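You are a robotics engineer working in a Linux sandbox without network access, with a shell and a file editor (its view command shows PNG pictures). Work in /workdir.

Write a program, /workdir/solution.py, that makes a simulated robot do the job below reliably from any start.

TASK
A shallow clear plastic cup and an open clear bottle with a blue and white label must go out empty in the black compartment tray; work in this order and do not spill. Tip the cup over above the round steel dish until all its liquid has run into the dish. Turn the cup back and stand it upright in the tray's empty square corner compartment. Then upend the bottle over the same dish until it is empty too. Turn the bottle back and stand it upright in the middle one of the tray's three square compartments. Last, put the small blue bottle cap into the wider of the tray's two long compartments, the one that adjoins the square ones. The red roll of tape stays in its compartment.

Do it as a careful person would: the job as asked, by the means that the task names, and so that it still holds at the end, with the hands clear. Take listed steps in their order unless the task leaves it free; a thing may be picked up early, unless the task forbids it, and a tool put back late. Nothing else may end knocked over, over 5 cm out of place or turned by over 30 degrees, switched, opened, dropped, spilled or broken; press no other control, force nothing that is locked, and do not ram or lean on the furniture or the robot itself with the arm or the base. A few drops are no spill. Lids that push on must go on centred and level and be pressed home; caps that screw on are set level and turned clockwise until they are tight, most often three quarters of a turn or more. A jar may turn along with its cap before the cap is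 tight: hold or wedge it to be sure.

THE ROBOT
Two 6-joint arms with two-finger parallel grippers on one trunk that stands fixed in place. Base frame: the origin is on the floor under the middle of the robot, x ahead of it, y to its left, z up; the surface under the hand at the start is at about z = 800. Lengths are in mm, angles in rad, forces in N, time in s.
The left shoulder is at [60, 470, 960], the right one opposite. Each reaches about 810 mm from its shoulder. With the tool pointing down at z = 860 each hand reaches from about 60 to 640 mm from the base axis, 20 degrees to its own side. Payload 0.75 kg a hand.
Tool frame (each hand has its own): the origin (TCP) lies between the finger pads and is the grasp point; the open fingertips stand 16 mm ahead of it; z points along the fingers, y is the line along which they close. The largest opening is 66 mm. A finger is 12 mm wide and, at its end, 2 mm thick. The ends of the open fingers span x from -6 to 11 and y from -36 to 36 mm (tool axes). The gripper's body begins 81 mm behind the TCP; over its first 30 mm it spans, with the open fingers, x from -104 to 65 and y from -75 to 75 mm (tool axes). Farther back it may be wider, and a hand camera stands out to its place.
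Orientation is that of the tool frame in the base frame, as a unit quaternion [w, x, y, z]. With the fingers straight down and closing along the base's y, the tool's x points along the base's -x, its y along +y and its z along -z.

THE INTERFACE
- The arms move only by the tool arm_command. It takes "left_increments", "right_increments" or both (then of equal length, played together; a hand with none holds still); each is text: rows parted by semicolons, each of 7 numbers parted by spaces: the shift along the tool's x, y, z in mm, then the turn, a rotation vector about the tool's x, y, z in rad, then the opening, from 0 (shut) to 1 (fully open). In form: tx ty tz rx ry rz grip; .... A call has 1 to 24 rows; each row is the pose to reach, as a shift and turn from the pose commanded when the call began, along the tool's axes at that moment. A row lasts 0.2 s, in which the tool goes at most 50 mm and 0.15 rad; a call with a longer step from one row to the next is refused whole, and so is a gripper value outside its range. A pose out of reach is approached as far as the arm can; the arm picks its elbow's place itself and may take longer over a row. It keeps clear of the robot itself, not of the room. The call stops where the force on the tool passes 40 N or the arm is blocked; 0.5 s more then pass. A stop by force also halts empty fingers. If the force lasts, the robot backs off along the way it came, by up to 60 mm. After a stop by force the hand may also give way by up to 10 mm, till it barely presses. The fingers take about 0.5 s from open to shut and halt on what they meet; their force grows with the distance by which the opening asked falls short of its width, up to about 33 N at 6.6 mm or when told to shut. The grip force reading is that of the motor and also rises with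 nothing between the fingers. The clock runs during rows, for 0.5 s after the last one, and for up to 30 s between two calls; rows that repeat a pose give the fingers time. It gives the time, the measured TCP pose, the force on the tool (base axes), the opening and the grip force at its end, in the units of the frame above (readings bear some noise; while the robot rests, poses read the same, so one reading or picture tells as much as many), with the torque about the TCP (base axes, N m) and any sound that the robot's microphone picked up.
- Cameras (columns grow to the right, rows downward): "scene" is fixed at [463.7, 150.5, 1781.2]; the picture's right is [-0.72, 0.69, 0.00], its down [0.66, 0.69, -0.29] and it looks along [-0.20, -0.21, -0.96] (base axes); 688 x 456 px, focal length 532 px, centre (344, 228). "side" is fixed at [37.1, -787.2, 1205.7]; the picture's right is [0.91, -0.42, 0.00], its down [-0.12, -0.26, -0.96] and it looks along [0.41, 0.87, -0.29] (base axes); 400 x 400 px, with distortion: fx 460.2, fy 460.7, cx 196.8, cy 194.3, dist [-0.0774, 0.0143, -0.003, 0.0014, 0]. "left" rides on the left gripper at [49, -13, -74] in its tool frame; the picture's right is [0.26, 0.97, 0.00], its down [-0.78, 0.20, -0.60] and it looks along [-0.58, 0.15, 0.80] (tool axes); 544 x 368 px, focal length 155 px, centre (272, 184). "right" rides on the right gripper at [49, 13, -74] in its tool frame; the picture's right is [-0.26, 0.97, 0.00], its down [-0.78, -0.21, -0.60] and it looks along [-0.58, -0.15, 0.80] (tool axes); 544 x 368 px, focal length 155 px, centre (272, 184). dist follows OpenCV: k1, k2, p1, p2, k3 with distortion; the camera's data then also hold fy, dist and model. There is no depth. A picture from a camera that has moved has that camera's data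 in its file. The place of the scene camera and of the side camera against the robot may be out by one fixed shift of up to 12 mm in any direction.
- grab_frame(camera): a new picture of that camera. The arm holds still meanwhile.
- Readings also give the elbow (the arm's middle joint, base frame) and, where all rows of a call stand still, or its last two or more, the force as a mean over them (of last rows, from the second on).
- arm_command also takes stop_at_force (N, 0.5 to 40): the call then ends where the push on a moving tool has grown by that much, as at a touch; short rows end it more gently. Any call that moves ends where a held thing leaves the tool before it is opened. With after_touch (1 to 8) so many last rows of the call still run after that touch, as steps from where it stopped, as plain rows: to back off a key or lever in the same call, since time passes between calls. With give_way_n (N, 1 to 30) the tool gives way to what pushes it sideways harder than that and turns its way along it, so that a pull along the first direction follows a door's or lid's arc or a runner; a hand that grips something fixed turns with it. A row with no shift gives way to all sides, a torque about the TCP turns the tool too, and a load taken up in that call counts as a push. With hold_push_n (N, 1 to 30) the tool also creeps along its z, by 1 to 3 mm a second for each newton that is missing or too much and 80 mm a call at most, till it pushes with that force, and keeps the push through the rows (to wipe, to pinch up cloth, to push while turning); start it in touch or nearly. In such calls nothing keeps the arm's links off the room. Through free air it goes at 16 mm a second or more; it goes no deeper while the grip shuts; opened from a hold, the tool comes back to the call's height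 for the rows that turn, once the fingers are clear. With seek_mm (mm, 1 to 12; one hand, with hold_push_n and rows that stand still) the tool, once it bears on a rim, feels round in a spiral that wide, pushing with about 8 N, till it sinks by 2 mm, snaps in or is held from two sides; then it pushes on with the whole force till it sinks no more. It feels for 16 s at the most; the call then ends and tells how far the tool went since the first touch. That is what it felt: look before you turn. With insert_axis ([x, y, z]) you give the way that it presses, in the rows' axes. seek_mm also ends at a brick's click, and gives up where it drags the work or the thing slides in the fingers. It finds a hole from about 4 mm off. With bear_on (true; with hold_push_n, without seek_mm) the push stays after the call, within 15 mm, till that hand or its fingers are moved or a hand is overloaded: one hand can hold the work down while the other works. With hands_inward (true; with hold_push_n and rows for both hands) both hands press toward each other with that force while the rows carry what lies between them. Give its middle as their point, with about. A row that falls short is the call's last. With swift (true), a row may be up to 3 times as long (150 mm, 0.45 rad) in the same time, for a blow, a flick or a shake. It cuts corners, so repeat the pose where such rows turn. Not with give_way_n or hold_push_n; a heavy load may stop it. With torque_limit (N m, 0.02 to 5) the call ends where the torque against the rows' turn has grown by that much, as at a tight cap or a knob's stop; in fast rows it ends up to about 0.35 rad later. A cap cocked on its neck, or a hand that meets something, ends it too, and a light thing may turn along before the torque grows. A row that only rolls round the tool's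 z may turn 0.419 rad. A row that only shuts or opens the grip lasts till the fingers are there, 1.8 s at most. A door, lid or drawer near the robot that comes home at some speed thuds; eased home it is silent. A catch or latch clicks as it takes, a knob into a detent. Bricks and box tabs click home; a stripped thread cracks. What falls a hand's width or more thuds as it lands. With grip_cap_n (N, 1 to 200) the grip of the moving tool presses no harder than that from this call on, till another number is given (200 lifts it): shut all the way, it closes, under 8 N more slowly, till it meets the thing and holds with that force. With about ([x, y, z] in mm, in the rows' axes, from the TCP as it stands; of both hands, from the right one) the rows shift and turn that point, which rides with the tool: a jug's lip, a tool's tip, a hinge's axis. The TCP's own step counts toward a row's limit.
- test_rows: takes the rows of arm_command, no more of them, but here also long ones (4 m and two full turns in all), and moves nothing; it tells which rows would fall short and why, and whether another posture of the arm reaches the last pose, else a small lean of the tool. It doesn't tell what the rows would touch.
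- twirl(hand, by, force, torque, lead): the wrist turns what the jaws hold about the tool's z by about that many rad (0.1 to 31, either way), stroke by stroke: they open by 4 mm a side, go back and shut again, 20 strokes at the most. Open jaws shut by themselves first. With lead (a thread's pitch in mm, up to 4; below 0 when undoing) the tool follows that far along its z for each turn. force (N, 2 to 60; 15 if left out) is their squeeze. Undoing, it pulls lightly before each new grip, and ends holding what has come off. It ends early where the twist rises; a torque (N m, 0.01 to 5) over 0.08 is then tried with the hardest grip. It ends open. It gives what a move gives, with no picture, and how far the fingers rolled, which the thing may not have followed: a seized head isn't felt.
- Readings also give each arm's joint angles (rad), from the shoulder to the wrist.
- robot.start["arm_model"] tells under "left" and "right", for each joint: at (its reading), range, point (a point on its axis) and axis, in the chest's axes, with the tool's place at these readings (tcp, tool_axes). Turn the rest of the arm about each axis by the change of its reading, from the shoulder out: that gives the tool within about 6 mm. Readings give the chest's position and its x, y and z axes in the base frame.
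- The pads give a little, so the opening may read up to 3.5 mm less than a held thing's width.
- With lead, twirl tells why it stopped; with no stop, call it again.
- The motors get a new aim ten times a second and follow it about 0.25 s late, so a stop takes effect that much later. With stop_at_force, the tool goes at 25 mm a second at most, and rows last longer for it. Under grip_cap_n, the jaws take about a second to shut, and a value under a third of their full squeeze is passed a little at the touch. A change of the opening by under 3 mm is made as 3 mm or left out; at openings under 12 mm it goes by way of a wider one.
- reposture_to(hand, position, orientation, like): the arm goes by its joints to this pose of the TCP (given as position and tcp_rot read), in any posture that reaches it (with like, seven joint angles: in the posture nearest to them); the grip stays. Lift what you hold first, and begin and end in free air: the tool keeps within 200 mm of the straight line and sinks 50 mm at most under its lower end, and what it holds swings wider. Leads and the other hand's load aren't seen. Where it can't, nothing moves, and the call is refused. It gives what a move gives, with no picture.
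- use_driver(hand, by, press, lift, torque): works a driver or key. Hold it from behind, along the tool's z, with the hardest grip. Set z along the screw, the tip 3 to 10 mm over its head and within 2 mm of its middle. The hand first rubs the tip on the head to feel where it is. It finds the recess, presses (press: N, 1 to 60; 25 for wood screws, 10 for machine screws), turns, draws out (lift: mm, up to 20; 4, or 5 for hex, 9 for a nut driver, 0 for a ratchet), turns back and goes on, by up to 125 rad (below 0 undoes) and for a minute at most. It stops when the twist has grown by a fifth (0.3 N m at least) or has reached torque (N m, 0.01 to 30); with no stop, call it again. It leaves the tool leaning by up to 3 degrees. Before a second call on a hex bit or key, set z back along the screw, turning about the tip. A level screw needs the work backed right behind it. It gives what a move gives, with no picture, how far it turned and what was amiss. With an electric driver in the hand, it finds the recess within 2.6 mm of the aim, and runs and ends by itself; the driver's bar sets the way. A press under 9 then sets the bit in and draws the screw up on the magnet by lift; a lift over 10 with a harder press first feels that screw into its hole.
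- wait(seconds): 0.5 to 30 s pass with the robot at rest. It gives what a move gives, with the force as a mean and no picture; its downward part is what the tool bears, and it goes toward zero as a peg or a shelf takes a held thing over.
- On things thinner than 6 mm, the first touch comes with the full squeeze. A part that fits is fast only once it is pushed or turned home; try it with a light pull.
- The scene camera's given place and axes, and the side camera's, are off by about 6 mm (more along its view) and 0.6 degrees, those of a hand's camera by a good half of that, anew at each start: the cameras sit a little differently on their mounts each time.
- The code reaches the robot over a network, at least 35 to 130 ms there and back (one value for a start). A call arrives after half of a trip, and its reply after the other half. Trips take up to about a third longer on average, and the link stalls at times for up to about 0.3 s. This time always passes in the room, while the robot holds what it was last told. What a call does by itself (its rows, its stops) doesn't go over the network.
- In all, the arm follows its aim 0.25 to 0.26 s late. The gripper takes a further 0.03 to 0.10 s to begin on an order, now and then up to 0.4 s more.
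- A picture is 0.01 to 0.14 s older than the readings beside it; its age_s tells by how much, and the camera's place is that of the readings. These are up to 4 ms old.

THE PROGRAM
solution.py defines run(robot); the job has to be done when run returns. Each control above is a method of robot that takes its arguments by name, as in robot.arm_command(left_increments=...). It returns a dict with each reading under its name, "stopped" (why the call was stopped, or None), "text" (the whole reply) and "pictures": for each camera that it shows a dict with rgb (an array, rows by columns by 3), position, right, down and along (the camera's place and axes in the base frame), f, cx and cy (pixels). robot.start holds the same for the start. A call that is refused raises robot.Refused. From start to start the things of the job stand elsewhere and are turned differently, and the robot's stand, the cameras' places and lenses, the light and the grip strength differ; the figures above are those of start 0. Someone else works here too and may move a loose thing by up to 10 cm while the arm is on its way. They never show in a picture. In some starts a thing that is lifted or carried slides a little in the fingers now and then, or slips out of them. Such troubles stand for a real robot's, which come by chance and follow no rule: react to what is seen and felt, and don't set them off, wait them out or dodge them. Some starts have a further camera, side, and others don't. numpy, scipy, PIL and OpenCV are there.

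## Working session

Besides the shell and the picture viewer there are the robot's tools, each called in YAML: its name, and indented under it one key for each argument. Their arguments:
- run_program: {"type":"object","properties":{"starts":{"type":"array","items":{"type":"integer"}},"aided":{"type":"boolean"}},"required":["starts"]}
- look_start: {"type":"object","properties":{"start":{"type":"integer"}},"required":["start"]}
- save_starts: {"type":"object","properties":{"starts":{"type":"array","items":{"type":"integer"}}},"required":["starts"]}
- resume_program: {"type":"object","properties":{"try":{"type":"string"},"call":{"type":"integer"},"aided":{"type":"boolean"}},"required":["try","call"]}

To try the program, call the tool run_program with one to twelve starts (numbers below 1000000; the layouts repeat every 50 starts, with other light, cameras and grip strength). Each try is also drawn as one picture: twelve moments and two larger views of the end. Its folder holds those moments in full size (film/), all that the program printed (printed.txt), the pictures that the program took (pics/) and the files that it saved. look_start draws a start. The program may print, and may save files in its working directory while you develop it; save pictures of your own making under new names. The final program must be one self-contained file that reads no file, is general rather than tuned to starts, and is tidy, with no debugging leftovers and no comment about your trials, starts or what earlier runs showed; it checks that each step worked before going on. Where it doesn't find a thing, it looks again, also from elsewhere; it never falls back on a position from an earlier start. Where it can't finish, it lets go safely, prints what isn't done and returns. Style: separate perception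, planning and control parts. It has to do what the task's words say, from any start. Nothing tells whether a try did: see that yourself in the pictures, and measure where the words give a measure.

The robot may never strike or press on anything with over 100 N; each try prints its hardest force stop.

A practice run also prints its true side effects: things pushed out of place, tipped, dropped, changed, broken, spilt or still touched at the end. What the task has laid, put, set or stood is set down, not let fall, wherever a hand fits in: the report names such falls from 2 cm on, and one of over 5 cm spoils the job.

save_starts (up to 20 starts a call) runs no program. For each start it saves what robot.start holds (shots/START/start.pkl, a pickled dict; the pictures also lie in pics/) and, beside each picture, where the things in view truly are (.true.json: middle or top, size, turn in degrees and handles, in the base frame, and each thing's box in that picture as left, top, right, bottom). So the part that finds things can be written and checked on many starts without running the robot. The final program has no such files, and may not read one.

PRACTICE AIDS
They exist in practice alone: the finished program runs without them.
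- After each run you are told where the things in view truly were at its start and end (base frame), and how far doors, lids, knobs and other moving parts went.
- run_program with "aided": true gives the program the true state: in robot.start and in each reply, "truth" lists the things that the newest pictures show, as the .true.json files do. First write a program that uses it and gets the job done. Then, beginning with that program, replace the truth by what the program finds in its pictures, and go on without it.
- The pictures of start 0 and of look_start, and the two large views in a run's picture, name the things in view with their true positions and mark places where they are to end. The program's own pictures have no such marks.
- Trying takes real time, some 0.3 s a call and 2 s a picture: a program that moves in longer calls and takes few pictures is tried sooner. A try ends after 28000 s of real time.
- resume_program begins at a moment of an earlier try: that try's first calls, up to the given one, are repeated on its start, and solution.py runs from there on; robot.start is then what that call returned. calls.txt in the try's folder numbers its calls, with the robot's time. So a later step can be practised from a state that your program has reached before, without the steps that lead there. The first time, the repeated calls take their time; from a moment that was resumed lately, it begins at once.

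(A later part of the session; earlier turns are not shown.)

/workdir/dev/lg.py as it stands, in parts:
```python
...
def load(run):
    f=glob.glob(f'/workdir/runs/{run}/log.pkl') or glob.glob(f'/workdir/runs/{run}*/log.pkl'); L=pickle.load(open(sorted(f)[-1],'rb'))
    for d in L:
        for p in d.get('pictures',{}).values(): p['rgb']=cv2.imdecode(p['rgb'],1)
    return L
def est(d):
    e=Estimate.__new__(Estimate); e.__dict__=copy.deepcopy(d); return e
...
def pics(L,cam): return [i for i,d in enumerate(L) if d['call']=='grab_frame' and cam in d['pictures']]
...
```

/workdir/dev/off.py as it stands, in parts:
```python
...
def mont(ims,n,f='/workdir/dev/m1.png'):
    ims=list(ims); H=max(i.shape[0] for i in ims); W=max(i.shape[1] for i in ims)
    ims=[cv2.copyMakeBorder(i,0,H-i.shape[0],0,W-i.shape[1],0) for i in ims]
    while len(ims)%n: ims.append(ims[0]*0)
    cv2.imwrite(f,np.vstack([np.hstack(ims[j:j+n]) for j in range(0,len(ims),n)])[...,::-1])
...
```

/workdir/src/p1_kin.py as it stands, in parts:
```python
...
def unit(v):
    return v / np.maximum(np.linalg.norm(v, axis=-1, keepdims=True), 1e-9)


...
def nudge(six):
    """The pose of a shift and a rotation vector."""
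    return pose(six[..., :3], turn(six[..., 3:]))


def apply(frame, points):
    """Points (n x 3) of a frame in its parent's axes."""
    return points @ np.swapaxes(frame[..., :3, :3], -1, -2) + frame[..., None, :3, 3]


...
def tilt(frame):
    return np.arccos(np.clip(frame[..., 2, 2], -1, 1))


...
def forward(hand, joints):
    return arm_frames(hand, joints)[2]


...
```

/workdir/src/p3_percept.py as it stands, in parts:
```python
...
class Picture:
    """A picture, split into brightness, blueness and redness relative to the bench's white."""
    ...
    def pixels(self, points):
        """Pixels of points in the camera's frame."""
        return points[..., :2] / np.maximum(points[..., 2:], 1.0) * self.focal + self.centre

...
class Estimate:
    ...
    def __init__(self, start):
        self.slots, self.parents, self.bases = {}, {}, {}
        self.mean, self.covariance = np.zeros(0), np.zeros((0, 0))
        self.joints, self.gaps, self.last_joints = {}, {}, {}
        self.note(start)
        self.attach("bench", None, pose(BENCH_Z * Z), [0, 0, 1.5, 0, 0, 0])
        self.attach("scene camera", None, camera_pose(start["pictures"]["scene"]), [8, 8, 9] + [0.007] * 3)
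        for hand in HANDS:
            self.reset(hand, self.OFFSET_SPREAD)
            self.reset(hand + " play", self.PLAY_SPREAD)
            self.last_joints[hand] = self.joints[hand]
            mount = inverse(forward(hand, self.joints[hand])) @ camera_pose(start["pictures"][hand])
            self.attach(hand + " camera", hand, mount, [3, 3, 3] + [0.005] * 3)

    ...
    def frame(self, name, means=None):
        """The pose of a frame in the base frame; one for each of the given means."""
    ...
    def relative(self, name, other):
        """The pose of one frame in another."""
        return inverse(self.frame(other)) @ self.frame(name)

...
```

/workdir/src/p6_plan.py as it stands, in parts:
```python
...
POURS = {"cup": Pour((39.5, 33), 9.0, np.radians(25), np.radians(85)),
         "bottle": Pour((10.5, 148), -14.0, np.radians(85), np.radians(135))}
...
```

run_program:
  starts: [5,8,3,4]
  aided: true

```text
start 5: the program ran to its end; ended at 501 s after 242 calls; force stops 0; side effects: none; picture: runs/016_start5/film.png
truly, at the start (base frame, mm): clear scrap cup middle [345.0, 298.0, 816.0], turned -19.0 degrees; steel dish middle [355.0, -50.0, 818.0], turned -90.0 degrees; tray top [297.0, -156.0, 804.0], turned -90.0 degrees; alcohol bottle middle [258.0, 16.0, 874.0], turned 148.0 degrees; tray top [297.0, -230.0, 804.0], turned -90.0 degrees; lid middle [440.0, 10.0, 808.0], turned -90.0 degrees; tray top [356.0, -230.0, 804.0], turned -90.0 degrees; parts tray middle [335.0, -230.0, 817.0], turned -90.0 degrees; insulating tape middle [297.0, -304.0, 813.0], turned -90.0 degrees; blue battery plug middle [535.0, -78.0, 804.0], turned 0.0 degrees; flight battery middle [535.0, 50.0, 814.0], turned -90.0 degrees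; red lead of the blue battery middle [546.0, -25.0, 804.0]; black lead of the blue battery middle [556.0, -25.0, 803.0]; thin bamboo skewer middle [649.0, -154.0, 809.0], turned 131.0 degrees; tricopter frame middle [699.0, -404.0, 835.0], turned -180.0 degrees; white cable tie middle [690.0, -227.0, 802.0], turned 130.0 degrees
truly, at the end (base frame, mm): clear scrap cup middle [331.0, -161.0, 822.0], turned -126.0 degrees; steel dish middle [355.0, -50.0, 818.0], turned -90.0 degrees; tray top [332.0, -163.0, 804.0], turned -87.0 degrees; alcohol bottle middle [329.0, -232.0, 878.0], turned -135.0 degrees; tray top [336.0, -237.0, 804.0], turned -87.0 degrees; lid middle [397.0, -295.0, 812.0], turned 33.0 degrees; tray top [395.0, -234.0, 804.0], turned -87.0 degrees; stubby screwdriver middle [410.0, 570.0, 816.0], turned -110.0 degrees; tail tricopter motor middle [577.0, -533.0, 866.0], turned to -0.0 degrees (shut 0.0, open 360.0); beeper switch middle [529.0, 360.0, 840.0], slid to 0.0 (shut 0.0, open 10.0); insulating tape middle [334.0, -310.0, 813.0], turned -86.0 degrees; circuit board middle [515.0, 480.0, 804.0], turned -90.0 degrees; marker pen middle [280.0, 610.0, 809.0], turned -80.0 degrees; throttle stick middle [564.0, 353.0, 849.0], turned to -26.0 degrees (shut -26.0, open 26.0); arming switch middle [529.0, 270.0, 840.0], slid to 0.0 (shut 0.0, open 10.0); radio power switch middle [577.0, 315.0, 840.0], slid to 0.0 (shut 0.0, open 10.0)
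truly, parts that move: radio power switch slides from 0 (shut) to 10 (open) mm: 0 at the start, 0 to 0 on the way, 0 at the end; beeper switch slides from 0 (shut) to 10 (open) mm: 0 at the start, 0 to 0 on the way, 0 at the end; throttle stick turns from -26 (shut) to 26 (open) degrees: -26 at the start, -26 to -26 on the way, -26 at the end; arming switch slides from 0 (shut) to 10 (open) mm: 0 at the start, 0 to 0 on the way, 0 at the end; pitch stick turns from -26 (shut) to 26 (open) degrees: 0 at the start, 0 to 0 on the way, 0 at the end; flight camera turns from 0 (shut) to 50 (open) degrees: 17 at the start, 17 to 17 on the way, 17 at the end; front left motor turns from 0 (shut) to 360 (open) degrees: -0 at the start, -0 to -0 on the way, -0 at the end; right tricopter motor turns from 0 (shut) to 360 (open) degrees: -0 at the start, -0 to -0 on the way, -0 at the end
cup: the cup isn't in the fingers
Done.

start 8: the program ran to its end; ended at 556 s after 277 calls; force stops 0; side effects: something was spilt; picture: runs/016_start8/film.png
truly, at the start (base frame, mm): clear scrap cup middle [330.0, 266.0, 816.0], turned -23.0 degrees; steel dish middle [339.0, 56.0, 818.0], turned 139.0 degrees; tray top [347.0, -106.0, 804.0], turned -90.0 degrees; alcohol bottle middle [463.0, 181.0, 874.0], turned -155.0 degrees; tray top [347.0, -180.0, 804.0], turned -90.0 degrees; lid middle [490.0, 60.0, 808.0], turned -90.0 degrees; tray top [406.0, -180.0, 804.0], turned -90.0 degrees; parts tray middle [385.0, -180.0, 817.0], turned -90.0 degrees; insulating tape middle [347.0, -254.0, 813.0], turned -90.0 degrees; blue battery plug middle [585.0, -29.0, 804.0], turned 0.0 degrees; flight battery middle [585.0, 100.0, 814.0], turned -90.0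 degrees; red lead of the blue battery middle [596.0, 25.0, 804.0]; black lead of the blue battery middle [606.0, 25.0, 803.0]
truly, at the end (base frame, mm): clear scrap cup middle [347.0, -103.0, 824.0], turned 58.0 degrees; steel dish middle [339.0, 56.0, 818.0], turned 139.0 degrees; tray top [348.0, -105.0, 804.0], turned -90.0 degrees; alcohol bottle middle [350.0, -179.0, 878.0], turned -157.0 degrees; tray top [348.0, -179.0, 804.0], turned -90.0 degrees; lid middle [409.0, -239.0, 812.0], turned -12.0 degrees; tray top [407.0, -179.0, 804.0], turned -90.0 degrees; beeper switch middle [579.0, 410.0, 840.0], slid to 0.0 (shut 0.0, open 10.0); stubby screwdriver middle [460.0, 620.0, 816.0], turned -110.0 degrees; tail tricopter motor middle [627.0, -483.0, 866.0], turned to -0.0 degrees (shut 0.0, open 360.0); marker pen middle [330.0, 660.0, 809.0], turned -80.0 degrees; anticlockwise spare propeller middle [330.0, -660.0, 803.0], turned -96.0 degrees; clockwise spare propeller middle [390.0, -660.0, 803.0], turned -78.0 degrees; throttle stick middle [614.0, 403.0, 849.0], turned to -26.0 degrees (shut -26.0, open 26.0); circuit board middle [565.0, 530.0, 804.0], turned -90.0 degrees; arming switch middle [579.0, 320.0, 840.0], slid to 0.0 (shut 0.0, open 10.0)
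truly, parts that move: tail tricopter motor turns from 0 (shut) to 360 (open) degrees: -0 at the start, -0 to -0 on the way, -0 at the end; beeper switch slides from 0 (shut) to 10 (open) mm: 0 at the start, 0 to 0 on the way, 0 at the end; throttle stick turns from -26 (shut) to 26 (open) degrees: -26 at the start, -26 to -26 on the way, -26 at the end; arming switch slides from 0 (shut) to 10 (open) mm: 0 at the start, 0 to 0 on the way, 0 at the end; pitch stick turns from -26 (shut) to 26 (open) degrees: 0 at the start, 0 to 0 on the way, 0 at the end; radio power switch slides from 0 (shut) to 10 (open) mm: 0 at the start, 0 to 0 on the way, 0 at the end; right tricopter motor turns from 0 (shut) to 360 (open) degrees: -0 at the start, -0 to -0 on the way, -0 at the end; front left motor turns from 0 (shut) to 360 (open) degrees: -0 at the start, -0 to -0 on the way, -0 at the end
cup: injected: it left the tool
Done.

start 3: the program ran to its end; ended at 465 s after 241 calls; force stops 0; side effects: none; picture: runs/016_start3/film.png
truly, at the start (base frame, mm): clear scrap cup middle [356.0, 360.0, 816.0], turned 4.0 degrees; steel dish middle [329.0, 136.0, 818.0], turned 159.0 degrees; tray top [347.0, -56.0, 804.0], turned -90.0 degrees; alcohol bottle middle [516.0, 207.0, 874.0], turned 139.0 degrees; tray top [347.0, -130.0, 804.0], turned -90.0 degrees; lid middle [490.0, 110.0, 808.0], turned -90.0 degrees; tray top [406.0, -130.0, 804.0], turned -90.0 degrees; parts tray middle [385.0, -130.0, 817.0], turned -90.0 degrees; insulating tape middle [347.0, -204.0, 813.0], turned -90.0 degrees; flight battery middle [585.0, 150.0, 814.0], turned -90.0 degrees; blue battery plug middle [585.0, 21.0, 804.0], turned 0.0 degrees; red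 lead of the blue battery middle [596.0, 75.0, 804.0]; black lead of the blue battery middle [606.0, 75.0, 803.0]
truly, at the end (base frame, mm): clear scrap cup middle [348.0, -53.0, 825.0], turned 147.0 degrees; steel dish middle [329.0, 136.0, 818.0], turned 159.0 degrees; tray top [347.0, -55.0, 804.0], turned -90.0 degrees; alcohol bottle middle [348.0, -130.0, 878.0], turned 104.0 degrees; tray top [347.0, -129.0, 804.0], turned -90.0 degrees; lid middle [403.0, -201.0, 812.0], turned 8.0 degrees; tray top [407.0, -129.0, 804.0], turned -90.0 degrees; clockwise spare propeller middle [390.0, -610.0, 803.0], turned -78.0 degrees; anticlockwise spare propeller middle [330.0, -610.0, 803.0], turned -96.0 degrees; flight battery middle [490.0, -610.0, 814.0], turned -90.0 degrees; tail tricopter motor middle [627.0, -433.0, 866.0], turned to -0.0 degrees (shut 0.0, open 360.0); pitch stick middle [623.0, 367.0, 851.0], turned to 0.0 degrees (shut -26.0, open 26.0); stubby screwdriver middle [460.0, 670.0, 816.0], turned -110.0 degrees; circuit board middle [565.0, 580.0, 804.0], turned -90.0 degrees; radio transmitter middle [619.0, 410.0, 818.0], turned -90.0 degrees; marker pen middle [330.0, 710.0, 809.0], turned -80.0 degrees
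truly, parts that move: tail tricopter motor turns from 0 (shut) to 360 (open) degrees: -0 at the start, -0 to -0 on the way, -0 at the end; pitch stick turns from -26 (shut) to 26 (open) degrees: 0 at the start, 0 to 0 on the way, 0 at the end; throttle stick turns from -26 (shut) to 26 (open) degrees: -26 at the start, -26 to -26 on the way, -26 at the end; beeper switch slides from 0 (shut) to 10 (open) mm: 0 at the start, 0 to 0 on the way, 0 at the end; right tricopter motor turns from 0 (shut) to 360 (open) degrees: -0 at the start, -0 to -0 on the way, -0 at the end; arming switch slides from 0 (shut) to 10 (open) mm: 0 at the start, 0 to 0 on the way, 0 at the end; radio power switch slides from 0 (shut) to 10 (open) mm: 0 at the start, 0 to 0 on the way, 0 at the end; front right motor turns from 0 (shut) to 360 (open) degrees: -0 at the start, -0 to -0 on the way, -0 at the end
cup: the left arm was stopped: stopped in row 2 (left hand): the force on the tool changed by as much as was asked; the commanded pose now lies on the row's line, as far along as the tool got
bottle: the left arm was stopped: stopped in row 2 (left hand): the force on the tool changed by as much as was asked; the commanded pose now lies on the row's line, as far along as the tool got
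cap: the left arm was stopped: stopped in row 1 (left hand): the force on the tool changed by as much as was asked; the commanded pose now lies on the row's line, as far along as the tool got
Done.

start 4: the program ran to its end; ended at 502 s after 262 calls; force stops 0; side effects: none; picture: runs/016_start4/film.png
truly, at the start (base frame, mm): clear scrap cup middle [361.0, 222.0, 816.0], turned 85.0 degrees; steel dish middle [289.0, 87.0, 818.0], turned 75.0 degrees; tray top [297.0, -56.0, 804.0], turned -90.0 degrees; alcohol bottle middle [476.0, 173.0, 874.0], turned -176.0 degrees; tray top [297.0, -130.0, 804.0], turned -90.0 degrees; lid middle [440.0, 110.0, 808.0], turned -90.0 degrees; tray top [356.0, -130.0, 804.0], turned -90.0 degrees; parts tray middle [335.0, -130.0, 817.0], turned -90.0 degrees; insulating tape middle [297.0, -204.0, 813.0], turned -90.0 degrees; arming switch middle [529.0, 370.0, 840.0], slid to 0.0 (shut 0.0, open 10.0); flight battery middle [535.0, 150.0, 814.0], turned -90.0 degrees; pitch stick middle [573.0, 367.0, 851.0], turned to 0.0 degrees (shut -26.0, open 26.0); red lead of the blue battery middle [546.0, 75.0, 804.0]; radio transmitter middle [569.0, 410.0, 818.0], turned -90.0 degrees; throttle stick middle [564.0, 453.0, 849.0], turned to -26.0 degrees (shut -26.0, open 26.0); blue battery plug middle [535.0, 22.0, 804.0], turned 0.0 degrees
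truly, at the end (base frame, mm): clear scrap cup middle [296.0, -56.0, 822.0], turned 52.0 degrees; steel dish middle [289.0, 87.0, 818.0], turned 75.0 degrees; tray top [297.0, -57.0, 804.0], turned -90.0 degrees; alcohol bottle middle [291.0, -126.0, 878.0], turned 122.0 degrees; tray top [297.0, -131.0, 804.0], turned -90.0 degrees; lid middle [356.0, -190.0, 812.0], turned 37.0 degrees; tray top [356.0, -131.0, 804.0], turned -90.0 degrees; throttle stick middle [564.0, 453.0, 849.0], turned to -26.0 degrees (shut -26.0, open 26.0); tail tricopter motor middle [577.0, -433.0, 866.0], turned to -0.0 degrees (shut 0.0, open 360.0); arming switch middle [529.0, 370.0, 840.0], slid to 0.0 (shut 0.0, open 10.0); flight battery middle [440.0, -610.0, 814.0], turned -90.0 degrees; pitch stick middle [573.0, 367.0, 851.0], turned to 0.0 degrees (shut -26.0, open 26.0); clockwise spare propeller middle [340.0, -610.0, 803.0], turned -78.0 degrees; anticlockwise spare propeller middle [280.0, -610.0, 803.0], turned -96.0 degrees; radio transmitter middle [569.0, 410.0, 818.0], turned -90.0 degrees; circuit board middle [515.0, 580.0, 804.0], turned -90.0 degrees
truly, parts that move: arming switch slides from 0 (shut) to 10 (open) mm: 0 at the start, 0 to 0 on the way, 0 at the end; pitch stick turns from -26 (shut) to 26 (open) degrees: 0 at the start, 0 to 0 on the way, 0 at the end; throttle stick turns from -26 (shut) to 26 (open) degrees: -26 at the start, -26 to -26 on the way, -26 at the end; tail tricopter motor turns from 0 (shut) to 360 (open) degrees: -0 at the start, -0 to -0 on the way, -0 at the end; beeper switch slides from 0 (shut) to 10 (open) mm: 0 at the start, 0 to 0 on the way, 0 at the end; radio power switch slides from 0 (shut) to 10 (open) mm: 0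 at the start, 0 to 0 on the way, 0 at the end; right tricopter motor turns from 0 (shut) to 360 (open) degrees: -0 at the start, -0 to -0 on the way, -0 at the end; flight camera turns from 0 (shut) to 50 (open) degrees: 17 at the start, 17 to 17 on the way, 17 at the end
cup: the left arm was stopped: stopped in row 1 (left hand): the force on the tool changed by as much as was asked; the commanded pose now lies on the row's line, as far along as the tool got
cup: the left arm was stopped: stopped in row 2 (left hand): the force on the tool changed by as much as was asked; the commanded pose now lies on the row's line, as far along as the tool got
bottle: the left arm was stopped: stopped in row 1 (left hand): the force on the tool changed by as much as was asked; the commanded pose now lies on the row's line, as far along as the tool got
bottle: the left arm was stopped: stopped in row 2 (left hand): the force on the tool changed by as much as was asked; the commanded pose now lies on the row's line, as far along as the tool got
bottle: the bottle has caught on something
Done.
```

```bash
cd /workdir/dev; export OMP_NUM_THREADS=1 OPENBLAS_NUM_THREADS=1; python tl.py 016 | cut -c1-1100; python lg.py 016_start5 26 50 | cut -c1-150
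```

```text
start3 |14 cup l60 <34 INJ stop> <35 STOP stopped in row 2 (left hand): the force on the tool changed by as much as was asked; the commanded p> <36 TROUBLE the left arm was stopped: stopped in row 2 (left hand): the fo> p0.8/115 let@73 -38,75,30t1 |80 cup r90 |102 bottle l23 p2.89/138 <126 INJ stop> <127 STOP stopped in row 2 (left hand): the force on the tool changed by as much as was asked; the commanded p> <129 TROUBLE the left arm was stopped: stopped in row 2 (left hand): the fo> p2.89/138 let@168 -38,0,80t1 |176 cap l82 <195 INJ stop> <196 STOP stopped in row 1 (left hand): the force on the tool changed by as much as was asked; the commanded p> <197 TROUBLE the left arm was stopped: stopped in row 1 (left hand): the fo> let@224 29,178,9t3 |231 cap r67 let@276 17,-73,14t8 || END -37,76,25t4 -37,-1,78t0 18,-72,12t0
start4 |14 cup l60 <16 INJ stop> <17 STOP stopped in row 1 (left hand): the force on the tool changed by as much as was asked; the commanded p> <18 TROUBLE the left arm was stopped: stopped in row 1 (left hand): the fo> |27 cup l60 p1.04/115 <62 INJ stop> <63 STOP stopped in row 2 (left hand): the force on the tool changed by as much as was asked; the commanded p> <64 TROUBLE the left arm was stopped: stopped in row 2 (left hand): the fo> let@87 -39,75,28t1 |94 cup r90 |119 bottle l23 <135 INJ stop> <136 STOP stopped in row 1 (left hand): the force on the tool changed by as much as was asked; the commanded p> <137 TROUBLE the left arm was stopped: stopped in row 1 (left hand): the fo> p2.89/138 <163 loosened bottle 0.33 0.85> <168 INJ stop> <169 STOP stopped in row 2 (left hand): the force on the tool changed by as much as was asked; the commanded p> <170 TROUBLE the left arm was stopped: stopped in row 2 (left hand): the fo> <203 TROUBLE the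 bottle has caught on something> let@234 -37,-2,93t7 <235 MOVED bottle[-2 12  0]t0> |243 cap l82 let@285 102,165,12t3 <294 loosened cap 0.0 1.0>
start5 |14 cup l60 p2.13/115 <54 INJ offgoal 3 -12> <61 MOVED tray[ 0 -4  0]t0> <64 MOVED tray[-1 -2  0]t0> let@66 -35,67,39t19 |73 cup r90 <88 MOVED tray[ 2 -1  0]t0> |99 cup r60 <110 MOVED tray[2 3 0]t0> <118 MOVED tray[ 1 -2  0]t0> <121 MOVED tray[3 2 0]t0> <132 loosened tray 0.25 0.83> <134 loosened cup 0.18 0.63> <136 loosened dish 0.29 0.52> let@159 -43,72,41t8 <168 loosened cup 0.52 0.86> <170 loosened dish 0.41 0.69> |171 cup r90 <190 MOVED tray[2 5 0]t0> <199 loosened cup 0.46 0.72> |200 cup r60 <216 MOVED tray[ 3 -6  1]t0> <218 TROUBLE the cup isn't in the fingers> <222 loosened cup 0.21 1.0> let@223 -38,77,22t2 <231 loosened tray 0.6 0.89> |233 bottle r23 p2.91/138 let@285 -42,3,79t2 |294 cap r74 <320 INJ offgoal 40 0> <322 MOVED tray[20 -1 -1]t0> <322 MOVED cup[12 -5  0]t2> <322 MOVED bottle[20 -6  0]t0> <324 MOVED tray[6 0 0]t0> let@326 21,-61,12t2 <335 loosened tray 0.15 0.97> || END -39,76,22t2 -45,5,78t0 20,-61,12t0
start8 |14 cup l53 p0.63/115 <50 INJ drop [314.89 -90.7  898.25]> let@51 -38,68,79t1 <53 TROUBLE injected: it left the tool> |63 cup r90 <89 loosened cup 0.27 1.0> |90 cup l60 let@131 -38,74,32t0 |138 cup r90 |159 bottle l23 <175 INJ slide (0, 0, 22)> let@176 -38,74,32t0 <182 slid bottle> |191 bottle l17 p2.86/139 let@243 -37,1,81t1 |251 cap l74 let@280 43,188,9t2 |287 cap r67 let@332 22,-60,19t4 || END -39,76,24t4 -36,0,78t0 23,-60,12t0
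26   t44 l [ 0.6  0.4 -0.2] [ 2  0  0 -1  3  3] F8 g32.1
28 ## gripped cup 3.5
29 left  cup 0.93/44[-6 -7 -2] 
30   t48 l [0.4 1.  0.7] [ 2  2 -1  2  0  4] F10 g3.5
31 left  cup 0.89/44[-6 -6 -1] 
35   t69 l [-0.4  0.4 -1.1] [ 0  1 -5  1  4 -5] F8 g2.7
36 scene  tray 0.94/62[-4 -2 0] cup 0.82/57[-3 -3 -1] bottle 0.76/68[-3 -3 0] dish 0.96/26[-5 -2 0] 
37 left  tray 0.67/15[-4 -3 0] cup 0.95/43[-4 -3 1] dish 0.62/29[-5 -3 0] 
38 ## amiss bottle 0.30/10
39 ## pour cup 2.13 115.09
40   t74 l [-0.5 -0.7  4.4] [-1  7  1 -3 -2 -2] F13 g2.7
42   t82 l [-1.3 -0.  -1.7] [-1 -4  2  4 -3 -1] F7 g2.4
44 left  cup 0.95/41[-3 -3 -2] bottle 0.60/10[-2 -3 0] dish 0.67/18[-4 -3 0] 
45 ## amiss tray 0.29/7 cap 0.00/4
46 ## tilt 114.77
48   t98 l [-0.5  0.3  0.4] [ 0  4 -6 -3  3  7] F18 g2.2
49 left  tray 0.85/13[-3 -3 0] cup 0.98/43[-1 -2 1] bottle 0.67/12[-2 -3 0] dish 0.74/31[-4 -3 0] 
50   t104 l [-1.5  0.7 -1.3] [-1 -2  0 -3 -6 -4] F9 g1.9
```

View /workdir/runs/016_start8/film.png

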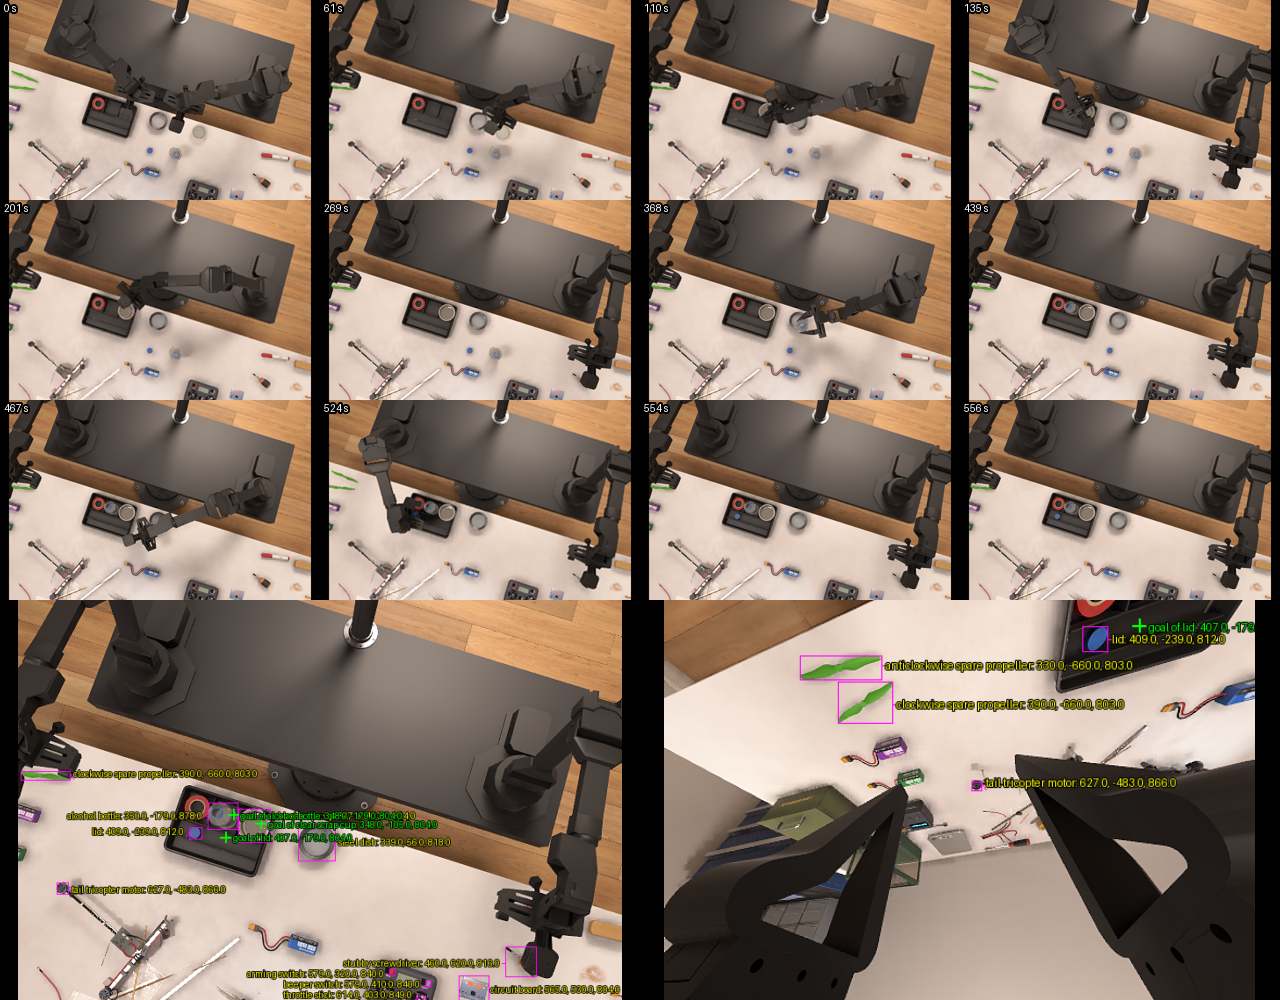

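```bash
cd /workdir/dev; export OMP_NUM_THREADS=1 OPENBLAS_NUM_THREADS=1; python lg.py 016_start8 34 48 | cut -c1-150;  python lg.py 016_start8 205 232 | cut -c1-150; python - <<'E'
from lg import *
L=load('016_start8')
sc=pics(L,'scene'); print(sc)
idx=[sc[0]]+[i for i in sc if 150<i<160][:1]+[i for i in sc if 185<i<192][:1]+[sc[-1]]
ims=[]
for i in idx:
    p=L[i]['pictures']['scene']; e=est(L[sc[-1]]['post']); P=Picture('scene',p); u=P.pixels(apply(e.relative('dish','scene camera'),np.zeros((1,3))))[0].astype(int)
    im=cv2.resize(p['rgb'][u[1]-60:u[1]+100,u[0]-60:u[0]+100],None,fx=2.6,fy=2.6,interpolation=cv2.INTER_CUBIC); cv2.putText(im,str(i),(3,16),0,.6,(255,0,0),2); ims.append(im)
lf=pics(L,'left')
for i in [j for j in lf if 36<j<48 or 212<j<232][:8]:
    im=cv2.resize(L[i]['pictures']['left']['rgb'],None,fx=.77,fy=.77); cv2.putText(im,str(i),(3,16),0,.6,(255,0,0),2); ims.append(im)
mont(ims,4)
E
```

```text
34   t66 l [-0.5 -0.3 -0.1] [ 1  2 -6 -2 13  3] F14 g2.7
35 scene  tray 1.00/62[-4 -3 1] cup 0.90/29[-2 -2 1] bottle 0.93/69[-2 -3 0] cap 1.00/24[-2 -4 0] dish 0.90/31[-4 -3 0] 
36 left  tray 1.00/4[-4 -3 1] cup 0.95/42[-2 -1 -1] cap 1.00/12[-2 -4 0] dish 0.68/22[-3 -3 0] 
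37 ## pour cup 0.63 115.23
38   t71 l [-0.2 -1.3 -0.5] [ -2  -3   1   7   5 -11] F11 g2.7
40   t81 l [-0.5  0.4 -2.1] [ 0 -5 -1 -1  3  8] F7 g2.7
42 left  tray 0.82/44[-4 -3 1] cup 0.93/42[-4 -2 0] dish 0.54/13[-4 -3 1] 
43 ## tilt 112.63
46   t98 l [-0.6  2.2 -1.9] [ 0  1 -8  4  1  4] F6 g2.3
47 left  tray 1.00/4[-4 -3 1] cup 0.91/43[-3 -3 0] bottle 1.00/1[-2 -4 1] cap 1.00/10[-3 -5 0] dish 0.57/21[-3 -3 1] 
205   t356 l [-0.1  0.  -0.2] [ 0  1  0  0 -3 -1] F3 g65.9
207 ## gripped bottle 51.5
208 left  tray 1.00/18 bottle 0.80/60[ 0 2 -1] cap 0.96/24[ 1 2 -1] 
209   t361 l [ 0.1 -0.  -2.1] [ 0 -5  1  0  2  1] F14 g51.5
210 left  tray 1.00/18 bottle 0.76/59[-1 2 -2] cap 1.00/8[ 1 2 -1] 
211   t368 l [0.3 0.2 1.2] [ 0  4  1 -4 -7  4] F8 g51.5
212 scene  tray 0.98/62[2 1 1] cup 1.00/48[1 0 1] bottle 0.71/69[-1 2 -4] cap 1.00/24[ 1 2 -1] dish 0.88/32[1 1 1] 
213 left  tray 1.00/29[2 1 1] cup 0.94/52[ 1 0 -1] bottle 0.71/59[ 0 2 -2] cap 1.00/7[ 1 2 -1] 
214 ## pour bottle 2.86 138.52
216   t376 l [0.7 1.  0.6] [ -1   3  -1 -13  -7   9] F13 g51.5
218   t386 l [ 0.8 -0.6  1. ] [ 3 -4  4  9  9 -3] F9 g51.5
220 left  bottle 0.69/59[ 1 1 -2] cap 1.00/10[ 1 2 -1] dish 0.64/28[1 1 1] 
221 ## amiss tray 0.50/2
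222 ## tilt 138.26
224   t401 l [-1.  -0.5 -0.4] [ 1  0  0 12 -1  0] F8 g51.5
225 left  tray 1.00/29[2 1 1] cup 0.96/52[ 1 1 -1] bottle 0.73/60[ 0 2 -2] cap 1.00/9[ 1 1 -1] 
227   t409 l [-1.9 -0.8  0.4] [-1  5 -7  3 -9 -5] F20 g51.5
228 scene  tray 0.94/54[2 1 1] cup 1.00/27[ 2 1 -1] bottle 0.79/62[ 1 1 -1] cap 1.00/24[ 1 1 -1] dish 0.89/56[1 1 1] 
229 left  tray 1.00/8[2 1 1] bottle 0.83/59[ 1 1 -2] 
230 ## goal bottle [-38.5  -0.    4. ]
231   t411 l [ 0.7 -0.6  0.6] [ 1 -2  5 -2 -3  7] F22 g51.5
232 scene  tray 0.96/53[2 1 1] cup 1.00/26[ 2 1 -1] bottle 0.77/62[ 2 1 -2] cap 1.00/24[ 1 1 -1] dish 0.86/56[1 1 1] 
[3, 18, 35, 55, 62, 66, 87, 94, 116, 123, 137, 141, 157, 158, 163, 190, 195, 212, 228, 232, 249, 250, 254, 268, 272, 286, 291, 312, 321, 328, 338, 339, 340, 341]
```

View /workdir/dev/m1.png

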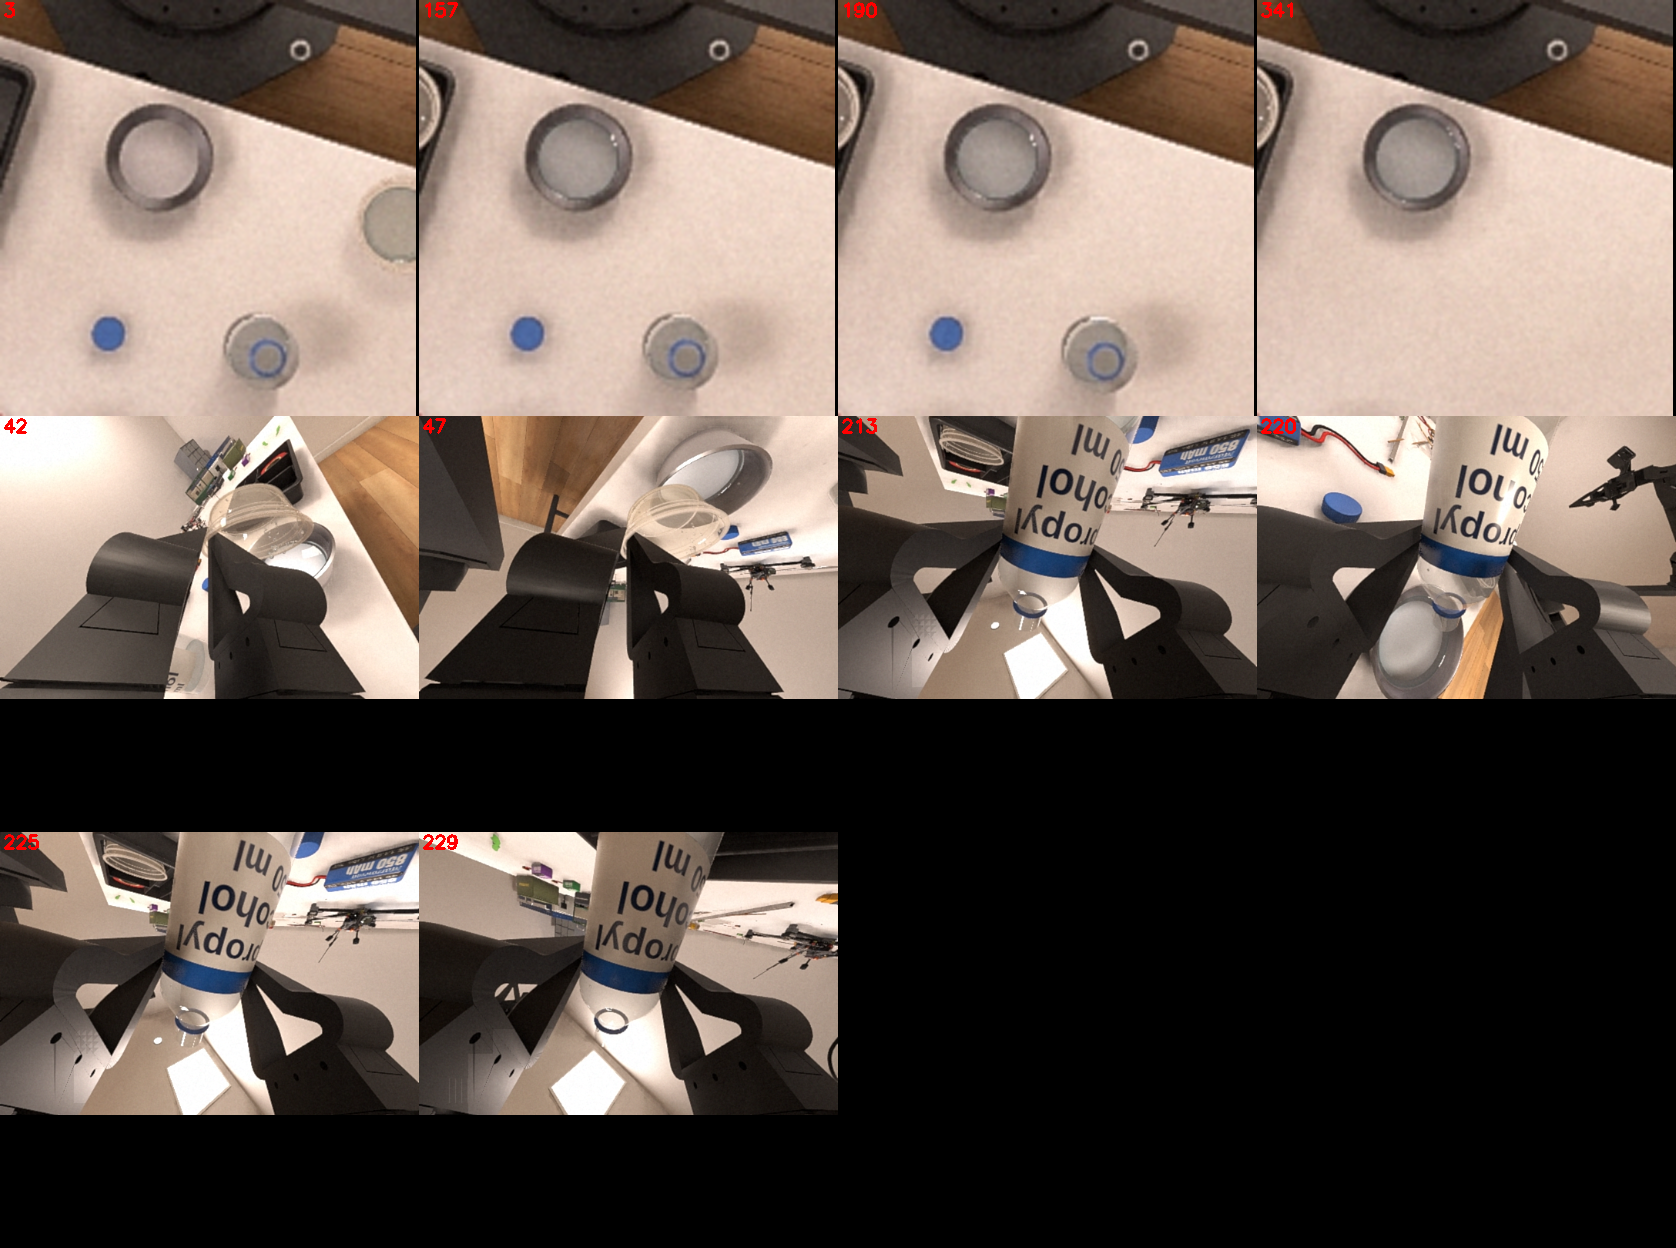

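```bash
cd /workdir; awk '($2>60 && $2<120) || ($2>355 && $2<412)' runs/016_start8/calls.txt | tr '\n' ';'; printf 'def run(robot):\n    pass\n' > solution.py
```

```text
19 61.0 s arm_command;20 66.3 s arm_command;21 66.5 s grab_frame;22 66.9 s grab_frame;23 70.8 s arm_command;24 76.4 s arm_command;25 80.7 s arm_command;26 84.4 s arm_command;27 84.6 s grab_frame;28 90.9 s arm_command;29 96.3 s arm_command;30 97.7 s arm_command;31 97.9 s grab_frame;32 104.4 s arm_command;33 105.5 s arm_command;34 107.2 s arm_command;35 109.2 s arm_command;36 110.1 s arm_command;37 110.3 s grab_frame;38 113.4 s arm_command;39 116.1 s arm_command;40 116.2 s grab_frame;166 356.0 s arm_command;167 358.1 s arm_command;168 358.2 s grab_frame;169 360.9 s arm_command;170 361.1 s grab_frame;171 368.1 s arm_command;172 368.3 s grab_frame;173 368.7 s grab_frame;174 375.1 s arm_command;175 376.4 s arm_command;176 381.9 s arm_command;177 386.4 s arm_command;178 390.0 s arm_command;179 390.2 s grab_frame;180 396.7 s arm_command;181 401.4 s arm_command;182 401.5 s grab_frame;183 408.1 s arm_command;184 409.0 s arm_command;185 409.1 s grab_frame;186 409.5 s grab_frame;187 411.3 s arm_command;188 411.4 s grab_frame;189 411.8 s grab_frame;
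```

resume_program:
  try: "016_start8"
  call: 31

```text
start 8: the program ran to its end; ended at 98 s after 0 calls; force stops 0; side effects: scrap cup is still touched; something was spilt; picture: runs/017_start8/film.png
truly, at the start (base frame, mm): clear scrap cup middle [330.0, 266.0, 816.0], turned -23.0 degrees; steel dish middle [339.0, 56.0, 818.0], turned 139.0 degrees; tray top [347.0, -106.0, 804.0], turned -90.0 degrees; alcohol bottle middle [463.0, 181.0, 874.0], turned -155.0 degrees; tray top [347.0, -180.0, 804.0], turned -90.0 degrees; lid middle [490.0, 60.0, 808.0], turned -90.0 degrees; tray top [406.0, -180.0, 804.0], turned -90.0 degrees; parts tray middle [385.0, -180.0, 817.0], turned -90.0 degrees; insulating tape middle [347.0, -254.0, 813.0], turned -90.0 degrees; blue battery plug middle [585.0, -29.0, 804.0], turned 0.0 degrees; flight battery middle [585.0, 100.0, 814.0], turned -90.0 degrees; red lead of the blue battery middle [596.0, 25.0, 804.0]; black lead of the blue battery middle [606.0, 25.0, 803.0]
truly, at the end (base frame, mm): clear scrap cup middle [316.0, 32.0, 864.0], turned -136.0 degrees; steel dish middle [339.0, 56.0, 818.0], turned 139.0 degrees; tray top [347.0, -106.0, 804.0], turned -90.0 degrees; alcohol bottle middle [463.0, 181.0, 874.0], turned -155.0 degrees; tray top [347.0, -180.0, 804.0], turned -90.0 degrees; lid middle [490.0, 60.0, 808.0], turned -90.0 degrees; tray top [406.0, -180.0, 804.0], turned -90.0 degrees; parts tray middle [385.0, -180.0, 817.0], turned -90.0 degrees; insulating tape middle [347.0, -254.0, 813.0], turned -90.0 degrees; blue battery plug middle [585.0, -29.0, 804.0], turned 0.0 degrees; flight battery middle [585.0, 100.0, 814.0], turned -90.0 degrees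; red lead of the blue battery middle [596.0, 25.0, 804.0]; black lead of the blue battery middle [606.0, 25.0, 803.0]; tail tricopter motor middle [627.0, -483.0, 866.0], turned to -0.0 degrees (shut 0.0, open 360.0); clockwise spare propeller middle [390.0, -660.0, 803.0], turned -78.0 degrees; anticlockwise spare propeller middle [330.0, -660.0, 803.0], turned -96.0 degrees
truly, parts that move: tail tricopter motor turns from 0 (shut) to 360 (open) degrees: -0 at the start, -0 to -0 on the way, -0 at the end; beeper switch slides from 0 (shut) to 10 (open) mm: 0 at the start, 0 to 0 on the way, 0 at the end; throttle stick turns from -26 (shut) to 26 (open) degrees: -26 at the start, -26 to -26 on the way, -26 at the end; arming switch slides from 0 (shut) to 10 (open) mm: 0 at the start, 0 to 0 on the way, 0 at the end; pitch stick turns from -26 (shut) to 26 (open) degrees: 0 at the start, 0 to 0 on the way, 0 at the end; radio power switch slides from 0 (shut) to 10 (open) mm: 0 at the start, 0 to 0 on the way, 0 at the end
```

```bash
cd /workdir/dev; export OMP_NUM_THREADS=1 OPENBLAS_NUM_THREADS=1; cat > pr.py <<'E'
"""geometry of the pours as planned"""
from lg import *
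from multiprocessing import Pool
def rows(run,name='cup'):
    L=pickle.load(open(f'/workdir/runs/{run}/log.pkl','rb'))
    for i,d in enumerate(L):
        if d['call']=='note' and d['text'].startswith('pour '+name): break
    else: return
    e=est([x for x in L[:i] if 'post' in x][-1]['post']); hand=e.parents['grip']; thing=e.relative(name,hand); dish=e.frame('dish')[:3,3]
    # commanded rows: chain from the end pose of the previous call
    prev=[x for x in L[:i] if x['call']=='arm_command'][-1]; out=[]
    C=forward(hand,prev['goal']) if 'goal' in prev else None
    for d in L[i+1:]:
        if d['call']=='grab_frame': break
        if d['call']!='arm_command': continue
        R=np.array([[float(v) for v in r.split()] for r in d['kw'][hand+'_increments'].split(';')])
        P=C@nudge(R[:,:6]); out+=list(P); C=P[-1]
    return np.array(out),thing,dish,hand
def geo(T,thing,dish,name='cup'):
    (r,h)=POURS[name].mouth; H=T@thing; up=H[:,:3,2]; t=tilt(H); ah=unit(up*[1,1,0])
    lip=H[:,:3,3]+h*up+r*(up[:,2:]*ah-np.sin(t)[:,None]*Z)-dish
    heel=H[:,:3,3]+30.5*(up[:,2:]*ah-np.sin(t)[:,None]*Z)-dish
    f=unit((T[:,:3,3]-H[:,:3,3])-np.sum((T[:,:3,3]-H[:,:3,3])*up,1)[:,None]*up); low=up[:,2:]*ah-np.sin(t)[:,None]*Z
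    return np.degrees(t),lip,heel,ah,np.degrees(np.arccos(np.sum(f*low,1)))
if __name__=='__main__':
    for run in [r.split('/')[-2] for a in sys.argv[1:] for r in sorted(glob.glob(f'/workdir/runs/{a}*/log.pkl'))]:
        x=rows(run)
        if not x: continue
        T,thing,dish,hand=x; t,lip,heel,ah,fa=geo(T,thing,dish); s=''
        k0=t.argmin()
        for a in (30,45,60,75,90):
            k=k0+np.argmax(t[k0:]>a); s+=' |%3.0f,%3.0f,%3.0f f%3.0f r%2.0f h%4.0f'%(lip[k]@ah[k],np.cross(ah[k],lip[k])[2],lip[k,2],fa[k],5*(t[k+1]-t[k]),np.degrees(np.arctan2(ah[k,1],ah[k,0])))
        print('%-8s'%(run[1:3]+'_'+run[9:]),hand[0],s)
E
python pr.py 011 012 015 016
```

```text
11_14    l  | 11, -4, 87 f154 r 8 h  73 | 11, -9, 79 f158 r 6 h  79 |  8, -8, 66 f165 r22 h  79 |  9,-10, 45 f172 r20 h  80 |  8,-12, 44 f177 r15 h  79
11_15    l  | 12,  2, 81 f136 r 9 h  74 | 15, -3, 72 f150 r15 h  83 | 17, -5, 54 f163 r17 h  91 | 18, -4, 40 f174 r16 h  97 | 17, -7, 38 f171 r12 h 108
11_16    l  | 14,  0, 78 f166 r 9 h  82 | 15,  0, 68 f172 r18 h  88 | 16,  1, 58 f179 r22 h  92 | 18,  5, 43 f171 r21 h  94 | 18,  7, 41 f164 r17 h  95
11_17    l  | 14, -2, 82 f134 r 9 h  80 | 13, -2, 75 f145 r15 h  87 | 16, -3, 59 f157 r17 h  95 | 19, -1, 44 f170 r16 h 103 | 19,  1, 43 f177 r13 h 112
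11_18    l  | 11,  2, 65 f137 r10 h  72 | 12,  1, 57 f149 r12 h  81 | 12,  1, 53 f161 r17 h  89 | 12,  1, 54 f172 r16 h  96 | 15,  2, 36 f171 r12 h 107
11_19    l  |  8,  1, 82 f168 r 7 h  67 |  8,  1, 74 f174 r16 h  76 |  9,  1, 65 f179 r18 h  83 | 10,  4, 55 f170 r16 h  87 | 12,  6, 46 f161 r16 h  90
11_20    l  |  8, -5, 75 f148 r11 h 176 | 11, -7, 57 f156 r21 h 172 | 10, -9, 50 f160 r23 h 169 | 10,-11, 47 f167 r21 h 165 | 10,-13, 46 f171 r18 h 162
11_21    l  | 10,  1, 86 f160 r 8 h  72 | 10,  1, 76 f168 r16 h  80 | 12, -1, 67 f174 r 9 h  86 | 10,  4, 61 f177 r12 h  89 | 13,  7, 41 f168 r16 h  91
11_22    l  |  6, -5, 76 f176 r 8 h  36 |  4, -1, 90 f170 r15 h  49 |  3,  3, 97 f160 r17 h  56 |  1,  4, 72 f148 r18 h  59 |  1,  4, 64 f138 r13 h  64
11_23    l  |  8, -4, 82 f162 r 7 h  79 |  7, -5, 74 f170 r11 h  88 |  6, -4, 65 f177 r13 h  93 |  8, -4, 55 f174 r17 h  97 |  8, -3, 47 f163 r15 h 101
12_124   l  | 15,  4, 81 f170 r 9 h  70 | 15,  4, 71 f177 r17 h  76 | 16,  5, 60 f173 r19 h  80 | 19,  7, 43 f166 r20 h  81 | 20,  7, 41 f157 r16 h  83
12_125   l  | 11, -4, 90 f166 r 7 h  71 | 10, -4, 80 f172 r15 h  81 |  7, -0, 70 f179 r 8 h  87 |  8, -1, 65 f174 r16 h  94 |  9,  6, 46 f164 r15 h  98
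12_126   l  | 15, -2, 80 f177 r 9 h  52 | 18, -0, 75 f177 r16 h  66 | 18,  1, 66 f171 r20 h  76 | 18,  2, 61 f165 r17 h  84 | 20,  9, 37 f155 r15 h  91
12_127   l  |  5, -1, 89 f128 r 8 h  83 |  6, -4, 81 f142 r15 h  90 |  7, -3, 66 f155 r17 h  97 |  8,  2, 49 f170 r16 h 105 |  9,  5, 48 f177 r12 h 113
12_128   l  | 11, -6,103 f168 r 9 h-180 | 13, -6, 97 f176 r15 h 175 | 15,-10, 96 f175 r12 h 173 | 15,-15, 70 f164 r20 h 172 | 15,-15, 69 f157 r15 h 170
12_129   l  | 11,  5, 79 f175 r 7 h-170 | 15,  2, 72 f178 r15 h 177 | 14, -1, 61 f171 r11 h 167 | 15, -1, 58 f166 r16 h 159 | 17, -7, 41 f156 r14 h 152
12_130   l  |  6, -3, 87 f175 r 5 h  57 |  8, -1, 83 f178 r17 h  70 |  9, -3, 76 f172 r20 h  80 | 10, -5, 73 f165 r19 h  88 | 14, -8, 50 f157 r16 h  94
12_131   l  |  9, -4, 84 f165 r 7 h  75 |  9, -4, 73 f173 r16 h  85 |  9, -4, 65 f179 r15 h  90 |  9, -1, 54 f173 r18 h  94 | 10,  2, 46 f164 r17 h  97
12_132   l  |  6, -1, 90 f160 r 6 h  70 |  7, -4, 82 f168 r16 h  79 |  8, -8, 74 f174 r14 h  85 |  8,-11, 70 f178 r13 h  90 | 11,-15, 53 f170 r17 h  93
12_133   l  | 13,  4, 76 f180 r11 h -81 | 13,  3, 69 f177 r17 h -96 |  9,  3, 60 f171 r19 h-111 |  7,  2, 56 f165 r18 h-121 |  4,  1, 52 f158 r15 h-129
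15_2     r  |  8,  1, 90 f130 r 7 h -80 |  9,  2, 83 f140 r 9 h -86 | 11, -1, 55 f152 r24 h -91 | 11, -4, 52 f162 r19 h -97 | 12, -5, 50 f173 r14 h-103
15_5     l  |  1,  2, 68 f129 r 6 h   2 | -0,  2, 58 f141 r14 h   8 | -2,  3, 50 f151 r18 h  14 | -4,  5, 47 f161 r19 h  20 | -5,  6, 44 f171 r16 h  26
15_6     l  | 12,  0, 77 f170 r 2 h -63 | 13, -0, 61 f165 r12 h -80 | 14, -0, 54 f159 r16 h-100 | 15,  0, 52 f155 r15 h-112 | 16,  1, 51 f147 r12 h-127
15_8     l  |  9,  1, 80 f178 r 9 h  57 |  9,  2, 78 f172 r16 h  70 |  8,  2, 70 f166 r14 h  80 |  8,  2, 66 f159 r18 h  88 | 11,  5, 48 f151 r16 h  94
15_9     l  | 11, -2, 72 f170 r11 h  41 |  9, -3, 78 f174 r18 h  47 |  7, -4,106 f180 r22 h  51 |  8, -4, 87 f171 r22 h  52 |  8, -7, 93 f163 r18 h  53
16_3     l  |  7,  4, 78 f165 r 8 h  78 |  7,  3, 67 f173 r12 h  86 |  7,  4, 59 f179 r21 h  89 | 10,  5, 43 f172 r21 h  92 | 10,  4, 41 f164 r16 h  93
16_4     l  |  6, -3, 83 f161 r 9 h 168 |  8, -2, 73 f169 r19 h 161 |  9, -1, 66 f175 r21 h 158 | 12, -3, 48 f176 r22 h 156 | 13, -2, 49 f168 r17 h 155
16_5     l  |  5,  2, 66 f128 r 6 h   3 |  3,  2, 56 f140 r14 h   9 |  2,  2, 48 f151 r18 h  15 | -1,  4, 45 f161 r18 h  21 | -2,  5, 43 f171 r16 h  27
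16_8     l  | 11,  7, 82 f170 r 6 h  70 | 11,  5, 73 f176 r 9 h  77 | 11,  4, 64 f178 r13 h  82 | 11,  8, 53 f171 r16 h  84 | 13, 11, 42 f163 r14 h  87
```

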